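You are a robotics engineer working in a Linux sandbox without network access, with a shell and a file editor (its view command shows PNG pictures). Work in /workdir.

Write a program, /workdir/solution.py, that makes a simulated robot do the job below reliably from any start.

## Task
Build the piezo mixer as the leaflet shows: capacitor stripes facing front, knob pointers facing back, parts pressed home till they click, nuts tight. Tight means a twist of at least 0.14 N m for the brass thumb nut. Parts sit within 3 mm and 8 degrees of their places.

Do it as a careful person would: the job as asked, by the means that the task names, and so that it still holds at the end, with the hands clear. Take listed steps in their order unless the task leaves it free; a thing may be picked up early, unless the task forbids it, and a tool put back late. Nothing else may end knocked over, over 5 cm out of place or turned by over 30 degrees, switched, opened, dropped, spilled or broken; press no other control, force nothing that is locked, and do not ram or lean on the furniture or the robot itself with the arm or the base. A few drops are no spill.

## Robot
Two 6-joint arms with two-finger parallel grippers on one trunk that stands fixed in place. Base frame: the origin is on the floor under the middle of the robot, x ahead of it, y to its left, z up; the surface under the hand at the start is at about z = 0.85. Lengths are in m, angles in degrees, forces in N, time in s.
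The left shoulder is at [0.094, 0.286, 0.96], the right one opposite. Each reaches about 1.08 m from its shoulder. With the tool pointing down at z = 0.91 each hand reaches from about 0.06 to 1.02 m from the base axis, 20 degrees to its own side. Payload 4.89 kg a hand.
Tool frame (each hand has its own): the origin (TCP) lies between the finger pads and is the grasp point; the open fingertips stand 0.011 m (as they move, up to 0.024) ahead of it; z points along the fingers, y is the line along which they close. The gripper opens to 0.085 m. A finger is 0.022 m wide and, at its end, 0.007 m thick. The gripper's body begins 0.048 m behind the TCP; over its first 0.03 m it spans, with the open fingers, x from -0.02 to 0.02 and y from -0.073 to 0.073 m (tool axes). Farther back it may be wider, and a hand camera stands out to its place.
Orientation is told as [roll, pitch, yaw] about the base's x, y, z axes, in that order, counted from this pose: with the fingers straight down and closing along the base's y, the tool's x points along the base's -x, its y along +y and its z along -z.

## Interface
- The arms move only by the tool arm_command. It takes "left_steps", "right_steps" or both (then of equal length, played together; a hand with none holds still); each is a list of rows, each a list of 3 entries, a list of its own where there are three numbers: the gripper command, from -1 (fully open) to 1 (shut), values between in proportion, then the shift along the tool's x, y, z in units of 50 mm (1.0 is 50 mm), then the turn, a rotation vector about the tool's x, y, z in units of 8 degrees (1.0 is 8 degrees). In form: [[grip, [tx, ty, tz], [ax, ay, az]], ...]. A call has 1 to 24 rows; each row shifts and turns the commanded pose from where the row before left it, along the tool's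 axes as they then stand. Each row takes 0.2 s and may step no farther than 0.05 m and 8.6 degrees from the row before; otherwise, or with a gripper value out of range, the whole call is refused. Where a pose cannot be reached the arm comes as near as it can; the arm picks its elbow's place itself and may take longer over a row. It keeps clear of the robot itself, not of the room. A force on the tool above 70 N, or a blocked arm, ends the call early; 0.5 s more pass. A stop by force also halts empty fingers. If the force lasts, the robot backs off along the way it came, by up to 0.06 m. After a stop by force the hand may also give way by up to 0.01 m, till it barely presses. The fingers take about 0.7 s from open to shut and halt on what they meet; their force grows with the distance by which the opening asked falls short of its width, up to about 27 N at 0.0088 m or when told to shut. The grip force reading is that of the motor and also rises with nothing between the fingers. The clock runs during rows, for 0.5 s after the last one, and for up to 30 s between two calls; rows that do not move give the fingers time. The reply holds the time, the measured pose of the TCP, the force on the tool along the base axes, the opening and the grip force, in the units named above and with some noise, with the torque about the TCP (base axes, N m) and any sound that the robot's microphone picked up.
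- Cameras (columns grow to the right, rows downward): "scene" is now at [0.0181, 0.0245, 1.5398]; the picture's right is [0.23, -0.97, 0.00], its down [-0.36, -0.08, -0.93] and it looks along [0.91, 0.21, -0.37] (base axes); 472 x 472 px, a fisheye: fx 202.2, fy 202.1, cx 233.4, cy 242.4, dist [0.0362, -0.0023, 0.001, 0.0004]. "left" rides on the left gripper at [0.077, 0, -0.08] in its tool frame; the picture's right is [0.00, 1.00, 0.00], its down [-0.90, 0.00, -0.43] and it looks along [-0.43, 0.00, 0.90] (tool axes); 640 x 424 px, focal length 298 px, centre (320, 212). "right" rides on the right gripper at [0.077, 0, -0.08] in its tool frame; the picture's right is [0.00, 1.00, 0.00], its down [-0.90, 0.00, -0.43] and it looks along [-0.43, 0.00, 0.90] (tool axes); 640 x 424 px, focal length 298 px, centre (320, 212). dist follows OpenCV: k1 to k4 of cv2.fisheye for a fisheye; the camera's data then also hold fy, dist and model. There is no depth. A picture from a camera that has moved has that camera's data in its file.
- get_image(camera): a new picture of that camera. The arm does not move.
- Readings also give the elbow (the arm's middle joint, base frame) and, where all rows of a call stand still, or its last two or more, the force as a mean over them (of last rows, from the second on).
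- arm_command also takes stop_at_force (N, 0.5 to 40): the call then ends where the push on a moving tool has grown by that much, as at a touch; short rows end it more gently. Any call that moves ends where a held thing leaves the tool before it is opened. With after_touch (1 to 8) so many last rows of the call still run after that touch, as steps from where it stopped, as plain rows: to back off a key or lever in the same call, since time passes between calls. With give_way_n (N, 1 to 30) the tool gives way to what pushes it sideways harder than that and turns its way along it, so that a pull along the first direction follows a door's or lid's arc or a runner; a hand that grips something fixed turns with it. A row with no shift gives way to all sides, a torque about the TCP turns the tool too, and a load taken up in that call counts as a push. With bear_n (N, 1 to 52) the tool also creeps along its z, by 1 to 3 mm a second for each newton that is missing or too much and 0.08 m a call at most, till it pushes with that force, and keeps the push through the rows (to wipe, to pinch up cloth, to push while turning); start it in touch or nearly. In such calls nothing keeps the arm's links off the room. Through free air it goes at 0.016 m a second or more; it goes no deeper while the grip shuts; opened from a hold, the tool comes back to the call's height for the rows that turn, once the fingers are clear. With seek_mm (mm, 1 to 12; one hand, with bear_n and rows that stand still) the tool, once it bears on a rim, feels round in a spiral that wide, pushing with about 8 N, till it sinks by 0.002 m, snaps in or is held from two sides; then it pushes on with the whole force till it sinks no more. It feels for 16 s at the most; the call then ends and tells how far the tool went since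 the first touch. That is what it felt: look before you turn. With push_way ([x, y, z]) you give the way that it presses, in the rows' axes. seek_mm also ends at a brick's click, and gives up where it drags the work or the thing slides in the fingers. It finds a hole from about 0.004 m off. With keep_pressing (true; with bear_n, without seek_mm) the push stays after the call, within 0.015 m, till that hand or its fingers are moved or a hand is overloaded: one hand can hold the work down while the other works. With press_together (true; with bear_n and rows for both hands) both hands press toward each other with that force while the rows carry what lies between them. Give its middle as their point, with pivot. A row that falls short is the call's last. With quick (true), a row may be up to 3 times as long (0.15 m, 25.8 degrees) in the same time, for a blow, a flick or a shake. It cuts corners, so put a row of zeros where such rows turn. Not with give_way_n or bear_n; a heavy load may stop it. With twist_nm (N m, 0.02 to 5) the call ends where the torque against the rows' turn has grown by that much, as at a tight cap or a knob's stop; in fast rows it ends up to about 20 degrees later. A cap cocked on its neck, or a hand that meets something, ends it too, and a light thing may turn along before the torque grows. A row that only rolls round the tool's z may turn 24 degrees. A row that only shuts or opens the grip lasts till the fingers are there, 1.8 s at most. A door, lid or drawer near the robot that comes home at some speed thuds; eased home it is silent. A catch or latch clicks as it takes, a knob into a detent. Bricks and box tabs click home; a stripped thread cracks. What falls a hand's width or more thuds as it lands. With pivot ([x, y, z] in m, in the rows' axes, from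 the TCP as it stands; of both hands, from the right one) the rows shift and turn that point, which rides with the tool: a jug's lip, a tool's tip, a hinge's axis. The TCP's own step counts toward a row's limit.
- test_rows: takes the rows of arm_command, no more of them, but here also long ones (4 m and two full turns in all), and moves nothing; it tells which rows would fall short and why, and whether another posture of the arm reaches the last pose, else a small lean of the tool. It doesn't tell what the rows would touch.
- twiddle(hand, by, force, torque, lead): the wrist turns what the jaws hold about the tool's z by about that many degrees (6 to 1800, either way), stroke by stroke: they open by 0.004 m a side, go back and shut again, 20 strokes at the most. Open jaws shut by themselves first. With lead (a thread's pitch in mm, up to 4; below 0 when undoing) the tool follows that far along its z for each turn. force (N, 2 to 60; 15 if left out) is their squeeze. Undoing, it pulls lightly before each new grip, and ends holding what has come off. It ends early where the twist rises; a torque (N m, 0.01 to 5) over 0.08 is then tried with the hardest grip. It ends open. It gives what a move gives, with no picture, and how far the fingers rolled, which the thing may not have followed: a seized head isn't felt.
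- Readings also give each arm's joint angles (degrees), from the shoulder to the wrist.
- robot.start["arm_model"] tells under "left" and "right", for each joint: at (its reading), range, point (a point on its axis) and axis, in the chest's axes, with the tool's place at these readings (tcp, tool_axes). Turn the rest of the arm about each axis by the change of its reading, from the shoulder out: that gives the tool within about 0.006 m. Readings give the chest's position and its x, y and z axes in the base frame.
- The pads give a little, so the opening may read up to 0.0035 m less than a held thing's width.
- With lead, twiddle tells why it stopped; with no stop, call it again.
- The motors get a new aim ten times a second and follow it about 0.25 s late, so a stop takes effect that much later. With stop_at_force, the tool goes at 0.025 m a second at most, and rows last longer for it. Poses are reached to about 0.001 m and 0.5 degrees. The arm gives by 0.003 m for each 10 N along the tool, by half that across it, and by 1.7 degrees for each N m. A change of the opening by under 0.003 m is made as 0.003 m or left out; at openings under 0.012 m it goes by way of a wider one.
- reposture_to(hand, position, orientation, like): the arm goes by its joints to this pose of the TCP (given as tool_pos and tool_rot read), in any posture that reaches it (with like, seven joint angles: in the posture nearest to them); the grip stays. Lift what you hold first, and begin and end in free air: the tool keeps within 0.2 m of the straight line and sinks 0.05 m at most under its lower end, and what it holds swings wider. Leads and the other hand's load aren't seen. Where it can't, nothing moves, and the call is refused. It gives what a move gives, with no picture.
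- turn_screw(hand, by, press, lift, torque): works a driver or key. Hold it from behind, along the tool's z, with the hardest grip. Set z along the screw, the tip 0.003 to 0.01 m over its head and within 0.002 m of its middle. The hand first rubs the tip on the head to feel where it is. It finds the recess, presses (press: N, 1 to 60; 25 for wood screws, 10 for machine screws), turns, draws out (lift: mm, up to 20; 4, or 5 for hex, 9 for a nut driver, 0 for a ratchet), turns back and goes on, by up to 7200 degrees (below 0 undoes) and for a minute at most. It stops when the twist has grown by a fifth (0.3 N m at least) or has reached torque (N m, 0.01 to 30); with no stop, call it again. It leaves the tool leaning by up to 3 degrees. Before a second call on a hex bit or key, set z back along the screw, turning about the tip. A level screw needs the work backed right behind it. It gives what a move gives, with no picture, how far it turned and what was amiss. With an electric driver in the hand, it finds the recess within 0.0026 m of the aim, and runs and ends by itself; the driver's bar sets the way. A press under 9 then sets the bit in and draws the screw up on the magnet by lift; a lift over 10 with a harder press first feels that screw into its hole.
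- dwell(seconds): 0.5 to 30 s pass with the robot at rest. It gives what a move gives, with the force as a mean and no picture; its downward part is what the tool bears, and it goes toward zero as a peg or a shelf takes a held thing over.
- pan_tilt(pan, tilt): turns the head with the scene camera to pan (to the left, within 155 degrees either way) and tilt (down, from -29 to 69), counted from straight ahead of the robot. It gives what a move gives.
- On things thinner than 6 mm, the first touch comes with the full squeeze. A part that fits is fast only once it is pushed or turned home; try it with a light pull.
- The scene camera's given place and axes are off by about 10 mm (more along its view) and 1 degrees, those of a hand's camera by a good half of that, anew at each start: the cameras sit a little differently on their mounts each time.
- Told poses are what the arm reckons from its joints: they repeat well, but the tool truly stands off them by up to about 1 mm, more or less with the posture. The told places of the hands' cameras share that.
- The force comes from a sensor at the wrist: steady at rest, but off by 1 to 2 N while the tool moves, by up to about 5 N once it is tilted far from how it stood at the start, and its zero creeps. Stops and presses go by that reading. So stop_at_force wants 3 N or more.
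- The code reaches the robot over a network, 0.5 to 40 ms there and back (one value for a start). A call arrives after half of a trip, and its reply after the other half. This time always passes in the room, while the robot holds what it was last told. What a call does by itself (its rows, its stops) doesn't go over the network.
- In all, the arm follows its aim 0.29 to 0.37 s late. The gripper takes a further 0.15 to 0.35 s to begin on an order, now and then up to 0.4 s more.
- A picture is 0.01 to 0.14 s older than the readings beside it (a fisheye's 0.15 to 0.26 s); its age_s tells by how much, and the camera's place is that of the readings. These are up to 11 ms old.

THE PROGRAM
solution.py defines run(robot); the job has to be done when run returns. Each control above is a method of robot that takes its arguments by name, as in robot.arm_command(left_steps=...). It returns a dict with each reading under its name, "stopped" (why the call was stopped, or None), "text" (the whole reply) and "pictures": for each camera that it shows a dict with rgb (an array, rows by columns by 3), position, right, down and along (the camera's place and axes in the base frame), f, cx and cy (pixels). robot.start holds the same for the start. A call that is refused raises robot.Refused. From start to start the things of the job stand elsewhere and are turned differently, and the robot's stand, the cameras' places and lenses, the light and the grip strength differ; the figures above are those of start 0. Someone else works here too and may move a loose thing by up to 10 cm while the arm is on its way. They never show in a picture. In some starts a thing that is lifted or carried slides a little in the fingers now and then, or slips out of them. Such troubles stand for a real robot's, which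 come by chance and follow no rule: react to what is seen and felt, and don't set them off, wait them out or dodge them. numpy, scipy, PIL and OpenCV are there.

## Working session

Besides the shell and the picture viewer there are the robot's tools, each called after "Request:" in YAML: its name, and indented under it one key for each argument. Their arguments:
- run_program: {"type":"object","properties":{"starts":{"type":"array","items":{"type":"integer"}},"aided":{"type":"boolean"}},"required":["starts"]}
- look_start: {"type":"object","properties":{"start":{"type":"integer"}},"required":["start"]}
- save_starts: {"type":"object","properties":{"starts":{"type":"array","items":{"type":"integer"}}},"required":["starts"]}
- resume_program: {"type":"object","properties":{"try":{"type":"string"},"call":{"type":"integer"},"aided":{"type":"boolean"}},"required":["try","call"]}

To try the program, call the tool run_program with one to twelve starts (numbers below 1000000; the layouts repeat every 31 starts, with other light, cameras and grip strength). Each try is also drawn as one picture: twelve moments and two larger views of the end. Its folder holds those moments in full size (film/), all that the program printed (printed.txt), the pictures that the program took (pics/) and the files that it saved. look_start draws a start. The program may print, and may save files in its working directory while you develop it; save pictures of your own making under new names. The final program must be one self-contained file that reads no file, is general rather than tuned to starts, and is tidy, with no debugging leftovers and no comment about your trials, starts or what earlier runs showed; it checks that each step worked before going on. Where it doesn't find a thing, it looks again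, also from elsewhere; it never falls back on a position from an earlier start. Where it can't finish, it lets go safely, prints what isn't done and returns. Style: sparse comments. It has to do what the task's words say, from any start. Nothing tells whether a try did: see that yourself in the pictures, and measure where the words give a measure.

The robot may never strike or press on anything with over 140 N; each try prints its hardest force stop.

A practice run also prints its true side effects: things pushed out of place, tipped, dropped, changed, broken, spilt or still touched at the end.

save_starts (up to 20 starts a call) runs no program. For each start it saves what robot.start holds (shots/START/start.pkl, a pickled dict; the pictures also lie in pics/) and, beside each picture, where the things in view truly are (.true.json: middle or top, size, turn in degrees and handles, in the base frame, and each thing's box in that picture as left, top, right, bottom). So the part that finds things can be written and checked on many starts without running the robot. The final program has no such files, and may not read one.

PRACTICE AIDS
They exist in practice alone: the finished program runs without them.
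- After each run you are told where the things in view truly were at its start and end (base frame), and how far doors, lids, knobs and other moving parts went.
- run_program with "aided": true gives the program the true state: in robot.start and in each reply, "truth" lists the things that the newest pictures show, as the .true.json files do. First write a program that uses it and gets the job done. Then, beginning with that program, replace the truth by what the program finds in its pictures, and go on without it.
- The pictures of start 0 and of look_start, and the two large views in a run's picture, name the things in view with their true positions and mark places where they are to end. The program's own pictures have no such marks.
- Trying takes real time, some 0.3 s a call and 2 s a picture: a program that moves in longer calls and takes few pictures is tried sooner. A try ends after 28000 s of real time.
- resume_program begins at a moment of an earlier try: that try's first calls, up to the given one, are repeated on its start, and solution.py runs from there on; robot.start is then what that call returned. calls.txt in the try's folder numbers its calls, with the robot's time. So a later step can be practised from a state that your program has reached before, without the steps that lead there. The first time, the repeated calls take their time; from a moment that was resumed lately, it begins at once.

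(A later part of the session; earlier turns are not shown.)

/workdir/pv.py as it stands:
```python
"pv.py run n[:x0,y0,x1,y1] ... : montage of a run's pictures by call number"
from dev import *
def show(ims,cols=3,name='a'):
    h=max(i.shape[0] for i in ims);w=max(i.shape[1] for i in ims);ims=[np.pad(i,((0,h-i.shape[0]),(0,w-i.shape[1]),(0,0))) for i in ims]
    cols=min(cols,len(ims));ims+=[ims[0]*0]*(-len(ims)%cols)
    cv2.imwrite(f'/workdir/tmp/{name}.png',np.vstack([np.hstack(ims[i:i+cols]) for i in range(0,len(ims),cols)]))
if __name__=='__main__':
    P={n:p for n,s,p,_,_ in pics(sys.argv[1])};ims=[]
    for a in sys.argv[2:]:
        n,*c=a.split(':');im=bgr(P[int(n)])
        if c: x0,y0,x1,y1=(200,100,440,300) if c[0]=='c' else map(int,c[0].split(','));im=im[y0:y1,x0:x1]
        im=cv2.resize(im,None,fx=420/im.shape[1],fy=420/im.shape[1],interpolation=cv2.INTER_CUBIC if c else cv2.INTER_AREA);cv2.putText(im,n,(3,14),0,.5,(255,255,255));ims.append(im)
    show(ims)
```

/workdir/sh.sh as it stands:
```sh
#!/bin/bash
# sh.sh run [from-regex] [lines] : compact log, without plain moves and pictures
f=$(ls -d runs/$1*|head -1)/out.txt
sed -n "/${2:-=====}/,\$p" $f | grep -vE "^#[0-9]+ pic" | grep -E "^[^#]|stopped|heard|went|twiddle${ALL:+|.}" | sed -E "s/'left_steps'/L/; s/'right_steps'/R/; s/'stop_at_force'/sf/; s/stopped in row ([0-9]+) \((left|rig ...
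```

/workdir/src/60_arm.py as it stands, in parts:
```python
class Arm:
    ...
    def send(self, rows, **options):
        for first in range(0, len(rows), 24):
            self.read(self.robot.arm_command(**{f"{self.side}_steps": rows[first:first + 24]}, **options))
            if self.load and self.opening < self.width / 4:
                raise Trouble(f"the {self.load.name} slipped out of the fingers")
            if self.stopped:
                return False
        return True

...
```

Request:
run_program:
  starts: [7,30,2,6]
  aided: true

```text
start 7: the program ran to its end; ended at 228 s after 119 calls; force stops 0; side effects: none; picture: runs/015_start7/film.png
truly, at the start (base frame, m): mixer chassis middle [0.641, 0.165, 0.887], turned 69.0 degrees; mixer panel middle [0.893, 0.162, 0.872], turned -91.0 degrees; block battery middle [0.639, 0.431, 0.859], turned -23.0 degrees; purple capacitor middle [0.741, 0.459, 0.873], turned -94.0 degrees; purple capacitor middle [0.734, 0.363, 0.873], turned -95.0 degrees; orange output module middle [0.919, 0.35, 0.862], turned -11.0 degrees; red channel card middle [0.895, 0.518, 0.856], turned 7.0 degrees; yellow channel card middle [0.768, 0.455, 0.871], turned 173.0 degrees; green channel card middle [0.992, 0.434, 0.856], turned 67.0 degrees; blue channel card middle [0.772, 0.53, 0.856], turned -41.0 degrees; brass thumb nut middle [0.686, -0.022, 0.855], turned -92.0 degrees; brass thumb nut middle [0.6, -0.042, 0.855], turned -109.0 degrees; brass thumb nut middle [0.746, -0.013, 0.855], turned -98.0 degrees; brass thumb nut middle [0.649, -0.074, 0.855], turned -70.0 degrees; red level knob middle [0.732, -0.074, 0.858], turned 151.0 degrees; yellow level knob middle [0.778,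 -0.051, 0.858], turned -171.0 degrees
truly, at the end (base frame, m): mixer chassis middle [0.641, 0.165, 0.887], turned 69.0 degrees; mixer panel middle [0.893, 0.162, 0.872], turned -91.0 degrees; block battery middle [0.639, 0.431, 0.859], turned -23.0 degrees; purple capacitor middle [0.611, 0.23, 0.885], turned 69.0 degrees; purple capacitor middle [0.596, 0.191, 0.885], turned 69.0 degrees; orange output module middle [0.919, 0.35, 0.862], turned -11.0 degrees; yellow channel card middle [0.625, 0.124, 0.888], turned 69.0 degrees; brass thumb nut middle [0.6, -0.042, 0.855], turned -109.0 degrees; brass thumb nut middle [0.746, -0.013, 0.855], turned -98.0 degrees; brass thumb nut middle [0.649, -0.074, 0.855], turned -70.0 degrees; yellow level knob middle [0.778, -0.051, 0.858], turned -171.0 degrees; green level knob middle [0.786, 0.013, 0.858], turned -63.0 degrees; blue level knob middle [0.667, -0.14, 0.858], turned -39.0 degrees; sponge middle [0.7, -0.43, 0.866]
real 413 cpu 51 from 23:18:23

start 30: the program ran to its end; ended at 231 s after 125 calls; force stops 0; side effects: none; picture: runs/015_start30/film.png
truly, at the start (base frame, m): mixer chassis middle [0.537, 0.163, 0.887], turned -80.0 degrees; mixer panel middle [0.747, 0.155, 0.872], turned -93.0 degrees; block battery middle [0.451, 0.356, 0.859], turned -144.0 degrees; purple capacitor middle [0.569, 0.468, 0.873], turned -90.0 degrees; purple capacitor middle [0.584, 0.336, 0.861], turned 26.0 degrees; orange output module middle [0.397, 0.48, 0.862], turned 51.0 degrees; red channel card middle [0.691, 0.531, 0.856], turned 125.0 degrees; yellow channel card middle [0.615, 0.469, 0.866], turned -6.0 degrees; green channel card middle [0.728, 0.402, 0.856], turned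 -91.0 degrees; blue channel card middle [0.776, 0.34, 0.856], turned 169.0 degrees; brass thumb nut middle [0.486, -0.032, 0.855], turned -97.0 degrees; brass thumb nut middle [0.553, -0.034, 0.855], turned -74.0 degrees; brass thumb nut middle [0.602, -0.016, 0.855], turned -117.0 degrees; brass thumb nut middle [0.494, -0.076, 0.855], turned -104.0 degrees; red level knob middle [0.625, -0.077, 0.858], turned -48.0 degrees; yellow level knob middle [0.684, -0.09, 0.858], turned -173.0 degrees
truly, at the end (base frame, m): mixer chassis middle [0.537, 0.162, 0.887], turned -80.0 degrees; mixer panel middle [0.537, 0.162, 0.92], turned -80.0 degrees; block battery middle [0.451, 0.356, 0.859], turned -144.0 degrees; purple capacitor middle [0.584, 0.336, 0.861], turned 26.0 degrees; orange output module middle [0.397, 0.48, 0.862], turned 51.0 degrees; red channel card middle [0.691, 0.531, 0.856], turned 125.0 degrees; blue channel card middle [0.776, 0.34, 0.856], turned 169.0 degrees; brass thumb nut middle [0.486, -0.032, 0.855], turned -97.0 degrees; brass thumb nut middle [0.553, -0.034, 0.855], turned -74.0 degrees; brass thumb nut middle [0.602, -0.016, 0.855], turned -117.0 degrees; brass thumb nut middle [0.494, -0.076, 0.855], turned -104.0 degrees; red level knob middle [0.625, -0.077, 0.858], turned -48.0 degrees; yellow level knob middle [0.684, -0.09, 0.858], turned -173.0 degrees; green level knob middle [0.543, -0.084, 0.858], turned 104.0 degrees; blue level knob middle [0.727, -0.072, 0.858], turned -10.0 degrees; sponge middle [0.55, -0.43, 0.866]
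truly, parts that move: top left small parts cabinet drawer slides from 0 (shut) to 125 (open) mm: 0 at the start, 0 to 0 on the way, 0 at the end
real 398 cpu 48 from 23:18:22

start 2: the program ran to its end; ended at 647 s after 360 calls; force stops 0; side effects: none; picture: runs/015_start2/film.png
truly, at the start (base frame, m): mixer chassis middle [0.691, 0.172, 0.887], turned -174.0 degrees; mixer panel middle [0.941, 0.188, 0.872], turned -87.0 degrees; purple capacitor middle [0.769, 0.468, 0.873], turned -90.0 degrees; purple capacitor middle [0.764, 0.303, 0.861], turned -67.0 degrees; orange output module middle [0.64, 0.392, 0.862], turned 20.0 degrees; red channel card middle [0.673, 0.528, 0.856], turned 84.0 degrees; yellow channel card middle [0.707, 0.343, 0.856], turned 8.0 degrees; green channel card middle [0.625, 0.325, 0.856], turned -143.0 degrees; blue channel card middle [0.951, 0.456, 0.856], turned 21.0 degrees; brass thumb nut middle [0.657, -0.014, 0.855], turned -58.0 degrees; brass thumb nut middle [0.716, -0.047, 0.855], turned -88.0 degrees; brass thumb nut middle [0.805, -0.084, 0.855], turned -76.0 degrees; red level knob middle [0.732, -0.093, 0.858], turned -47.0 degrees; yellow level knob middle [0.904, -0.064, 0.858], turned -124.0 degrees; green level knob middle [0.766, -0.03, 0.858], turned -107.0 degrees; blue level knob middle [0.821, -0.154, 0.858], turned 155.0 degrees
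truly, at the end (base frame, m): mixer chassis middle [0.691, 0.172, 0.887], turned -174.0 degrees; mixer panel middle [0.941, 0.188, 0.872], turned -87.0 degrees; block battery middle [0.757, 0.128, 0.877], turned -173.0 degrees; purple capacitor middle [0.688, 0.12, 0.885], turned -174.0 degrees; purple capacitor middle [0.672, 0.14, 0.88], turned -81.0 degrees; orange output module middle [0.61, 0.152, 0.882], turned 6.0 degrees; red channel card middle [0.77, 0.181, 0.888], turned -174.0 degrees; yellow channel card middle [0.707, 0.343, 0.856], turned 8.0 degrees; green channel card middle [0.622, 0.337, 0.856], turned -157.0 degrees; brass thumb nut middle [0.761, 0.053, 0.855], turned -83.0 degrees; brass thumb nut middle [0.657, -0.014, 0.855], turned -58.0 degrees; brass thumb nut middle [0.716, -0.047, 0.855], turned -88.0 degrees; brass thumb nut middle [0.805, -0.084, 0.855], turned -76.0 degrees; yellow level knob middle [0.904, -0.064, 0.858], turned -124.0 degrees; green level knob middle [0.766, -0.03, 0.858], turned -107.0 degrees; large black knob middle [0.805, 0.03, 0.858], turned -112.0 degrees
real 1108 cpu 83 from 23:18:24

start 6: the program ran to its end; ended at 447 s after 241 calls; force stops 0; side effects: none; picture: runs/015_start6/film.png
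truly, at the start (base frame, m): mixer chassis middle [0.516, 0.15, 0.887], turned -3.0 degrees; mixer panel middle [0.748, 0.175, 0.872], turned -90.0 degrees; block battery middle [0.632, 0.346, 0.859], turned -162.0 degrees; purple capacitor middle [0.462, 0.469, 0.873], turned -90.0 degrees; purple capacitor middle [0.463, 0.373, 0.873], turned -90.0 degrees; orange output module middle [0.607, 0.478, 0.862], turned 63.0 degrees; red channel card middle [0.605, 0.538, 0.856], turned -161.0 degrees; yellow channel card middle [0.743, 0.505, 0.856], turned 94.0 degrees; green channel card middle [0.727, 0.377, 0.856], turned -103.0 degrees; blue channel card middle [0.752, 0.436, 0.856], turned 85.0 degrees; brass thumb nut middle [0.506, -0.031, 0.855], turned -113.0 degrees; brass thumb nut middle [0.551, 0.001, 0.855], turned 115.0 degrees; brass thumb nut middle [0.592, -0.025, 0.855], turned -92.0 degrees; brass thumb nut middle [0.616, 0.017, 0.855], turned -105.0 degrees; red level knob middle [0.688, -0.1, 0.858], turned -63.0 degrees; yellow level knob middle [0.763, -0.036, 0.858], turned 28.0 degrees
truly, at the end (base frame, m): mixer chassis middle [0.515, 0.151, 0.887], turned -4.0 degrees; mixer panel middle [0.516, 0.151, 0.92], turned -3.0 degrees; block battery middle [0.632, 0.346, 0.859], turned -162.0 degrees; purple capacitor middle [0.462, 0.469, 0.873], turned -90.0 degrees; orange output module middle [0.607, 0.478, 0.862], turned 63.0 degrees; red channel card middle [0.605, 0.538, 0.856], turned -161.0 degrees; green channel card middle [0.727, 0.377, 0.856], turned -103.0 degrees; brass thumb nut middle [0.551, 0.001, 0.855], turned 115.0 degrees; brass thumb nut middle [0.592, -0.025, 0.855], turned -92.0 degrees; yellow level knob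 middle [0.763, -0.036, 0.858], turned 28.0 degrees; green level knob middle [0.6, -0.069, 0.858], turned -121.0 degrees; blue level knob middle [0.674, -0.036, 0.858], turned 175.0 degrees; large black knob middle [0.587, 0.11, 0.921], turned -3.0 degrees; sponge middle [0.55, -0.43, 0.866]; sprung tester contact middle [0.54, -0.545, 0.868], slid to -0.0 (shut 0.0, open 0.003); battery tester middle [0.56, -0.57, 0.861], turned -90.0 degrees
truly, parts that move: middle left small parts cabinet drawer slides from 0 (shut) to 125 (open) mm: 0 at the start, 0 to 0 on the way, 0 at the end; bottom left small parts cabinet drawer slides from 0 (shut) to 125 (open) mm: 0 at the start, 0 to 0 on the way, 0 at the end; top left small parts cabinet drawer slides from 0 (shut) to 125 (open) mm: 0 at the start, 0 to 0 on the way, 0 at the end; sprung tester contact slides from 0 (shut) to 3 (open) mm: -0 at the start, -0 to -0 on the way, -0 at the end
real 775 cpu 60 from 23:18:24
```

```bash
cd /workdir && python sm.py 015; for s in 30 6 2; do echo == $s; grep -E "^(found|SABOT|TROUBLE|DOUBT)" runs/015_start$s/out.txt | awk '/SABOT/{p=1} p' | sed -E 's/ +/ /g; s/-0\. /0 /g; s/\. / /g; s/\[ /[/g; s/TROUBLE the/!/; s/ out of the fingers//' | grep -v "slipped$" | cut -c1-130 | head -36; done
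```

```text
2 [647s] bat: L5.9~ doubt-capacitor !!#22 the battery slipped out of the fingers!! R2.1 !!#39 the battery slipped out of the fingers!! L6.3~ L1.0 !!#77 the battery met something above its seat!! L1.1 sk noclick tapF 213s | cap: L2.4 !!#136 the capacitor slipped out of the fingers!! L1.3R6.3 !!#148 the capacitor slipped out of the fingers!! L8.9~ L2.2~ R5.7~ R0.4L6.1 sk noclick slid sk 261s | mod: L0.1 slid sk 29s | redc: L3.9~ !!#290 the red card slipped out of the fingers!! R2.0L5.3 !!#306 the red card slipped out of the fingers!! R0.6L6.7 sk
6 [447s] pan: L0.3 !!#23 the panel slipped out of the fingers!! R1.9 87s | nut: L0.8 !!#61 the nut slipped out of the fingers!! L0.8 142s | redk: R0.1 !!#127 the red knob slipped out of the fingers!! R0.1 !!#143 the red knob slipped out of the fingers!! R6.8~ R6.8~ R6.8~ L0.0 y1.9 133s | blak: R0.2 !!#205 the black knob slipped out of the fingers!! L0.1 sk y0.
7 [228s] cap: L0.5 sk 71s | cap: L12.0~ L11.0~ L10.6~ L10.3~ !!#56 the yellow card slipped out of the fingers!! L2.2 sk 75s | yelc: R0.6L6.7 sk
30 [231s] yelc: L11.8~ !!#27 the yellow card slipped out of the fingers!! doubt-capacitor L2.1~ !!#38 the hand met something on its way down!! L13.4~ L0.5R6.6 sk 171s | pan: L0.1
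== 30
== 6
SABOTAGE 8 12
found panel [571.2 196.6 918.2] [2.6 -0.2 9.6] False 1.86 E[0.2 0.6 0.2] tilt 15/15 yaw 0.5
SABOTAGE 21 24
found nut [428.4 62.2 855 ] [0 0 10.] True 1.8 E[0.4 0.2 0 ] tilt 0/0 yaw 0.0
SABOTAGE 2 8
found red knob [605.4 -1.4 857.8] [0 0 10.] True 1.81 E[0.4 0.6 -0.2] tilt 0/0 yaw 5.0
SABOTAGE 2 7
found red knob [520.9 64.2 857.8] [0 0 10.] True 1.45 E[0.9 0.2 -0.2] tilt 0/0 yaw -18.8
found red knob [420.2 -9.7 857.8] [0 0 10.] True 1.87 E[0.2 1.3 -0.2] tilt 0/0 yaw 0.1
SABOTAGE 6 12
found black knob [669.7 52.3 857.8] [0 0 10.] True 1.62 E[0.7 0.3 -0.2] tilt 0/0 yaw 1.9
== 2
SABOTAGE 8 15
found battery [687.7 130.8 884 ] [0 0 10.] True 1.36 E[-1.3 -0.2 -1 ] tilt 0/0 yaw -1.1
SABOTAGE 12 24
found battery [694.5 61.2 863.1] [0 10 -0.] True 1.72 E[-1.5 -1.8 0.1] tilt 90/90 yaw 89.5
found battery [695.5 61.8 863.1] [0 10 -0.] True 1.9 E[-0.5 -1.2 0.1] tilt 90/90 yaw -89.8
found battery [489.4 -38 858.4] [0 0 10.] True 1.9 E[-1.6 2 -4.6] tilt 0/160 yaw 61.1
! battery met something above its seat
found battery [489.3 28.9 858.4] [0 0 10.] True 1.96 E[-0.7 -1.1 -0.6] tilt 0/180 yaw 4.3
found battery [489.4 29.2 858.4] [0 0 10.] True 1.91 E[-0.6 -0.8 -0.6] tilt 0/180 yaw 35.1
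found capacitor [763.9 301.5 860.6] [10 -0.5 0 ] True 1.38 E[-0.1 -1.5 -0.4] tilt 90/90 yaw 15.3
SABOTAGE 7 12
found capacitor [851.3 338.6 866 ] [0 0 -10.] True 1.64 E[0.3 -2.4 0 ] tilt 180/180 yaw -23.5
SABOTAGE 20 24
found capacitor [850.7 338.3 880 ] [2 0.2 -9.8] False 1.62 E[-0.3 -2.7 14 ] tilt 168/180 yaw -8.8
found capacitor [849.5 339.4 866 ] [0 0 -10.] True 1.86 E[-1.5 -1.6 0 ] tilt 180/180 yaw 69.8
found capacitor [851.1 339.5 866 ] [0 0 -10.] True 1.82 E[0.1 -1.5 0 ] tilt 180/180 yaw -43.3
found capacitor [709.2 212.5 878.3] [-3 -9.6 0 ] True 1.05 E[-141.8 -128.5 12.3] tilt 90/180 yaw -17.9
found capacitor [489.6 -40.2 865.9] [0 0 -10.] True 1.42 E[-1.4 -0.2 -0.1] tilt 180/180 yaw 67.1
found capacitor [489.2 -40.8 865.9] [0 0 -10.] True 1.85 E[-1.8 -0.8 -0.1] tilt 180/180 yaw -76.7
found capacitor [670.3 141.4 878.2] [9.6 -2.7 0 ] True 1.38 E[-0.7 1.4 -1.8] tilt 90/85 yaw -71.3
found capacitor [490.2 37.3 860.7] [6.7 7.4 0 ] True 1.85 E[1.2 0.3 -0.3] tilt 90/90 yaw -89.9
found capacitor [488.8 36.3 860.8] [-2.8 9.6 0 ] True 1.4 E[-0.2 -0.7 -0.2] tilt 90/90 yaw 89.7
SABOTAGE 6 14
found red card [628.1 296.5 855.8] [-10 0 0.] True 1.44 E[0.1 -0.5 -0.2] tilt 90/90 yaw -0.2
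SABOTAGE 20 24
found red card [479.4 60.1 855.8] [-10 0 0.] True 1.9 E[-1.6 -0.9 -0.2] tilt 90/90 yaw -18.6
```

```bash
cd /workdir && W=130 bash sh.sh 015_start6 "^#143 " 16 | grep -v alt; echo; W=130 bash sh.sh 015_start7 "^#3[0-9] " 40 | grep -v alt | tail -n +8 | head -24; echo;  W=130 bash sh.sh 015_start30 "=====" 24 | grep -v alt
```

```text
TROUBLE the red knob slipped out of the fingers
found red knob [520.9 64.2 857.8] [0 0 10] True 1.45 E[0.9 0.2 -0.2] tilt 0/0 yaw -18.8
plan red knob False [('right', (6.8), ([7.8, -10.1, 28.6, -2.1, 2.7, -9.4]))]
 track red knob [-0.3 0.8 0 0 0 16.3] f0.73 l1.75 1110 E[0.6 1 -0.2] tilt 0/0 yaw -2.5
plan red knob False [('right', (6.8), ([6.7, -10.9, 28.6, -1.8, 2.9, -9.4]))]
 track red knob [-0.3 -0.3 0 0 0 0.6] f0.74 l1.72 1117 E[0.3 0.7 -0.2] tilt 0/0 yaw -2.0
 track red knob [-0.3 0.2 0 0 0 2.1] f0.75 l1.79 1760 E[0 0.9 -0.2] tilt 0/0 yaw 0.2
plan red knob False [('right', (6.8), ([6.1, -11.2, 28.6, -1.7, 3 , -9.4]))]
 track red knob [0.4 0.1 0 0 0 -0.6] f0.76 l1.77 1115 E[0.5 1 -0.2] tilt 0/0 yaw -0.5
 track red knob [-0.2 -0.2 0 0 0 0.4] f0.75 l1.79 1758 E[0.3 0.8 -0.2] tilt 0/0 yaw -0.1
#167 t341.4 {R: 13, sf: 4} p[0.4202, -0.0225, 0.8786] F[0.8, 0.5, 0.9] w19.6 g42.8 STOP@10
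found red knob [420.2 -9.7 857.8] [0 0 10] True 1.87 E[0.2 1.3 -0.2] tilt 0/0 yaw 0.1
plan red knob True [('left', (0.0), ([0 , 0 , 27.3, 0 , 0 , -10 ]))]
 track red knob [0.4 -0.8 0 0 0 -0.8] f0.73 l1.78 947 E[0.6 0.5 -0.2] tilt 0/0 yaw -0.7
 track red knob [0.3 -0.1 0 0 0 0.6] f0.76 l1.79 1784 E[0.8 0.4 -0.2] tilt 0/0 yaw -0.1
 held red knob [0.1 0 0 0 0 0.4] f0.80 l1.51 E[0.6 0.4 -0.2] tilt 0/0 yaw -0.4

 seated cap [0 0 0.2 0 0 1.3] f0.79 l-0.05 E[-0.5 0 0.1] tilt 0/0 yaw 1.2
===== cap cpu 43
plan yellow card False [('left', (12.0), ([-22.1, -0.8, 16.5, 7.8, 3.3, -5.3]))]
 track yellow card [1.1 -2.8 -2 -8.7 5.1 -12.7] f0.55 l0.81 3420 E[1.3 3.7 1.7] tilt 38/39 yaw -25.4
plan yellow card False [('left', (11.0), ([-21.9, -2.7, 17.5, 8.8, 2 , -4.4]))]
 track yellow card [-2.7 -4 -2.7 -9.6 2.3 3.4] f0.79 l1.29 3730 E[-1 0.7 -0.6] tilt 35/39 yaw -15.8
plan yellow card False [('left', (10.6), ([-25 , -2.1, 17.2, 9.6, 0.9, -2.7]))]
 track yellow card [1.5 -0.5 1.2 -8.7 -1.9 8.5] f0.84 l0.73 3335 E[0.2 0.6 0.3] tilt 38/39 yaw -1.7
plan yellow card False [('left', (10.3), ([-25.9, 4 , 12.3, 9.2, -0.9, -3.8]))]
 track yellow card [-1.2 -0.2 -0.2 -1.3 2.7 0.6] f0.80 l0.74 2515 E[-0.6 0.5 0.3] tilt 35/39 yaw 0.2
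 track yellow card [1.1 0 0.4 0 -2.8 -0.2] f0.83 l0.83 4280 E[0.1 0.5 0.4] tilt 38/39 yaw -0.3
#56 t121.9 {L: 12, sf: 4} p[0.4354, -0.0414, 0.887] F[-0.6, 0.4, 4.8] w0.0 g20.9 the held thing left the tool
TROUBLE the yellow card slipped out of the fingers
plan cap True [('left', (2.2), ([2.8, 0 , 29 , -1.7, 0 , -9.8]))]
 track cap [-1.4 -0.2 0 0 0 1.6] f0.77 l-0.09 1519 E[-0.2 -0.3 0 ] tilt 0/0 yaw -3.3
 track cap [-0.3 -0.3 0 0 0 -0.5] f0.76 l0.35 2447 E[-0.5 -0.6 0 ] tilt 0/0 yaw -3.8
 held cap [0.1 0 0 0 0 0 ] f0.67 l0.98 E[-0.4 -0.5 0 ] tilt 0/0 yaw -3.9
 held cap [0.1 0.1 0 0 0 -0.1] f0.73 l0.90 E[-0.1 0.3 0 ] tilt 0/0 yaw -3.3
 track chassis [-0.2 0.2 0 0 0 0 ] f0.75 l1.66 75676 E[-0.2 0.2 0 ] tilt 0/0 yaw -0.0
 held cap [-0.1 0 0 0 0 -0.3] f0.75 l0.54 E[-0.3 0 -0.1] tilt 0/0 yaw -3.5
 track chassis [0.5 -0.1 0 0 0 0 ] f0.73 l1.56 117985 E[0.3 0.1 0 ] tilt 0/0 yaw -0.0
#75 t153.0 {L: 6, sf: 5} p[0.6122, 0.2335, 0.9126] F[-0.2, -0.3, 1.0] w22.1 g25.5 STOP@4
 touched [0 -0.3 7.4 -0.3 0.2 0 ] E[0 0.1 -0.6] tilt 0/0 yaw -3.0
#76 t158.4 {L: 6, 'bear_n': 20.992, 'seek_mm': 4} p[0.6121, 0.2338, 0.9044] F[-0.9, 1.0, 3.0] w22.1 g25.8 went: [-0.0002, 0.0001, 

===== yellow card cpu 36
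 end f0.54 pins 1.81
 end f0.69 pins 1.86
found cap [562.3 298.1 886.1] [7.8 -0.1 6.3] False 1.08 E[-21.7 -37.9 25.1] tilt 126/90 yaw 22.7
found yellow card [615.5 469.2 866.5] [9.6 0.1 -2.9] False 1.2 E[0.5 0.2 0.5] tilt 107/107 yaw 0.3
plan yellow card False [('left', (11.8), ([19.5, -13.7, 3.7, -4.6, 8.6, 2.3]))]
 track yellow card [0.1 -0.4 0.6 3.3 -0.4 -0.1] f0.78 l1.23 3787 E[0.6 0 1.2] tilt 107/107 yaw -0.8
 track yellow card [-0.2 0.3 -0.4 -2.5 0.1 -0.2] f0.72 l1.16 5667 E[0.5 0.1 0.8] tilt 107/107 yaw -0.3
TROUBLE the yellow card slipped out of the fingers
DOUBT cap -1.29 686 E[-21.7 -37.9 25.1] tilt 126/90 yaw 22.7
 track cap [2 -1.6 0.3 4.8 -4.2 -14.6] f0.42 l-1.36 680 E[-20.4 -37.7 24.6] tilt 133/90 yaw 7.5
found yellow card [605.1 464.3 868.2] [-10 0 -0] True 1.36 E[1.1 -0.7 2.2] tilt 90/107 yaw -1.2
plan yellow card False [('left', (2.1), ([-22.4, -2.8, 10.2, 9.8, 1.7, 0.1]))]
 track yellow card [-0.3 1.3 0 0 0 1.3] f0.72 l1.39 3007 E[0.8 0.9 2.2] tilt 90/107 yaw 0.1
 track yellow card [-0.3 0 0 0 0 1.1] f0.65 l1.32 4879 E[0.5 1.1 2.2] tilt 90/107 yaw 1.2
#38 t83.9 {L: 1, sf: 8} p[0.6041, 0.4637, 0.9123] F[-0.3, -0.3, 1.4] w46.2 g0.3 STOP@1
TROUBLE the hand met something on its way down
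found cap [569.2 468.7 873 ] [0 0 10] True 1.3 E[-0.8 -0.3 0 ] tilt 0/0 yaw -0.7
found yellow card [603.2 464.9 866.6] [9.5 0 -3.1] False 0.96 E[-0.8 -0.1 0.6] tilt 107/107 yaw -0.1
plan yellow card False [('left', (13.4), ([22.9, 2.5, 16.7, -7.3, -2.1, -6.5]))]
 track yellow card [0.3 0.4 0.9 0.6 -2 -0.3] f0.82 l1.68 3451 E[-0.4 0.3 1.8] tilt 105/107 yaw -0.2
 track yellow card [0.7 -0.3 0.4 -0.2 0.5 0.3] f0.81 l1.76 5177 E[0.3 0.1 2.1] tilt 106/107 yaw -0.0
#59 t125.5 {L: 12, sf: 4} p[0.4169, 0.0079, 0.8844] F[-0.5, 0.0, 2.7] w34.7 g33.3 STOP@7
found yellow card [422.2 22.9 855.8] [-10 0 0] True 1.74 E[0.2 0.9 -0.2] tilt 90/90 yaw -0.1
```

```bash
cd /workdir && export OMP_NUM_THREADS=1 PYTHONPATH=/workdir:$PYTHONPATH && python rec.py battery 015_start2
```

```text
(no output)
```

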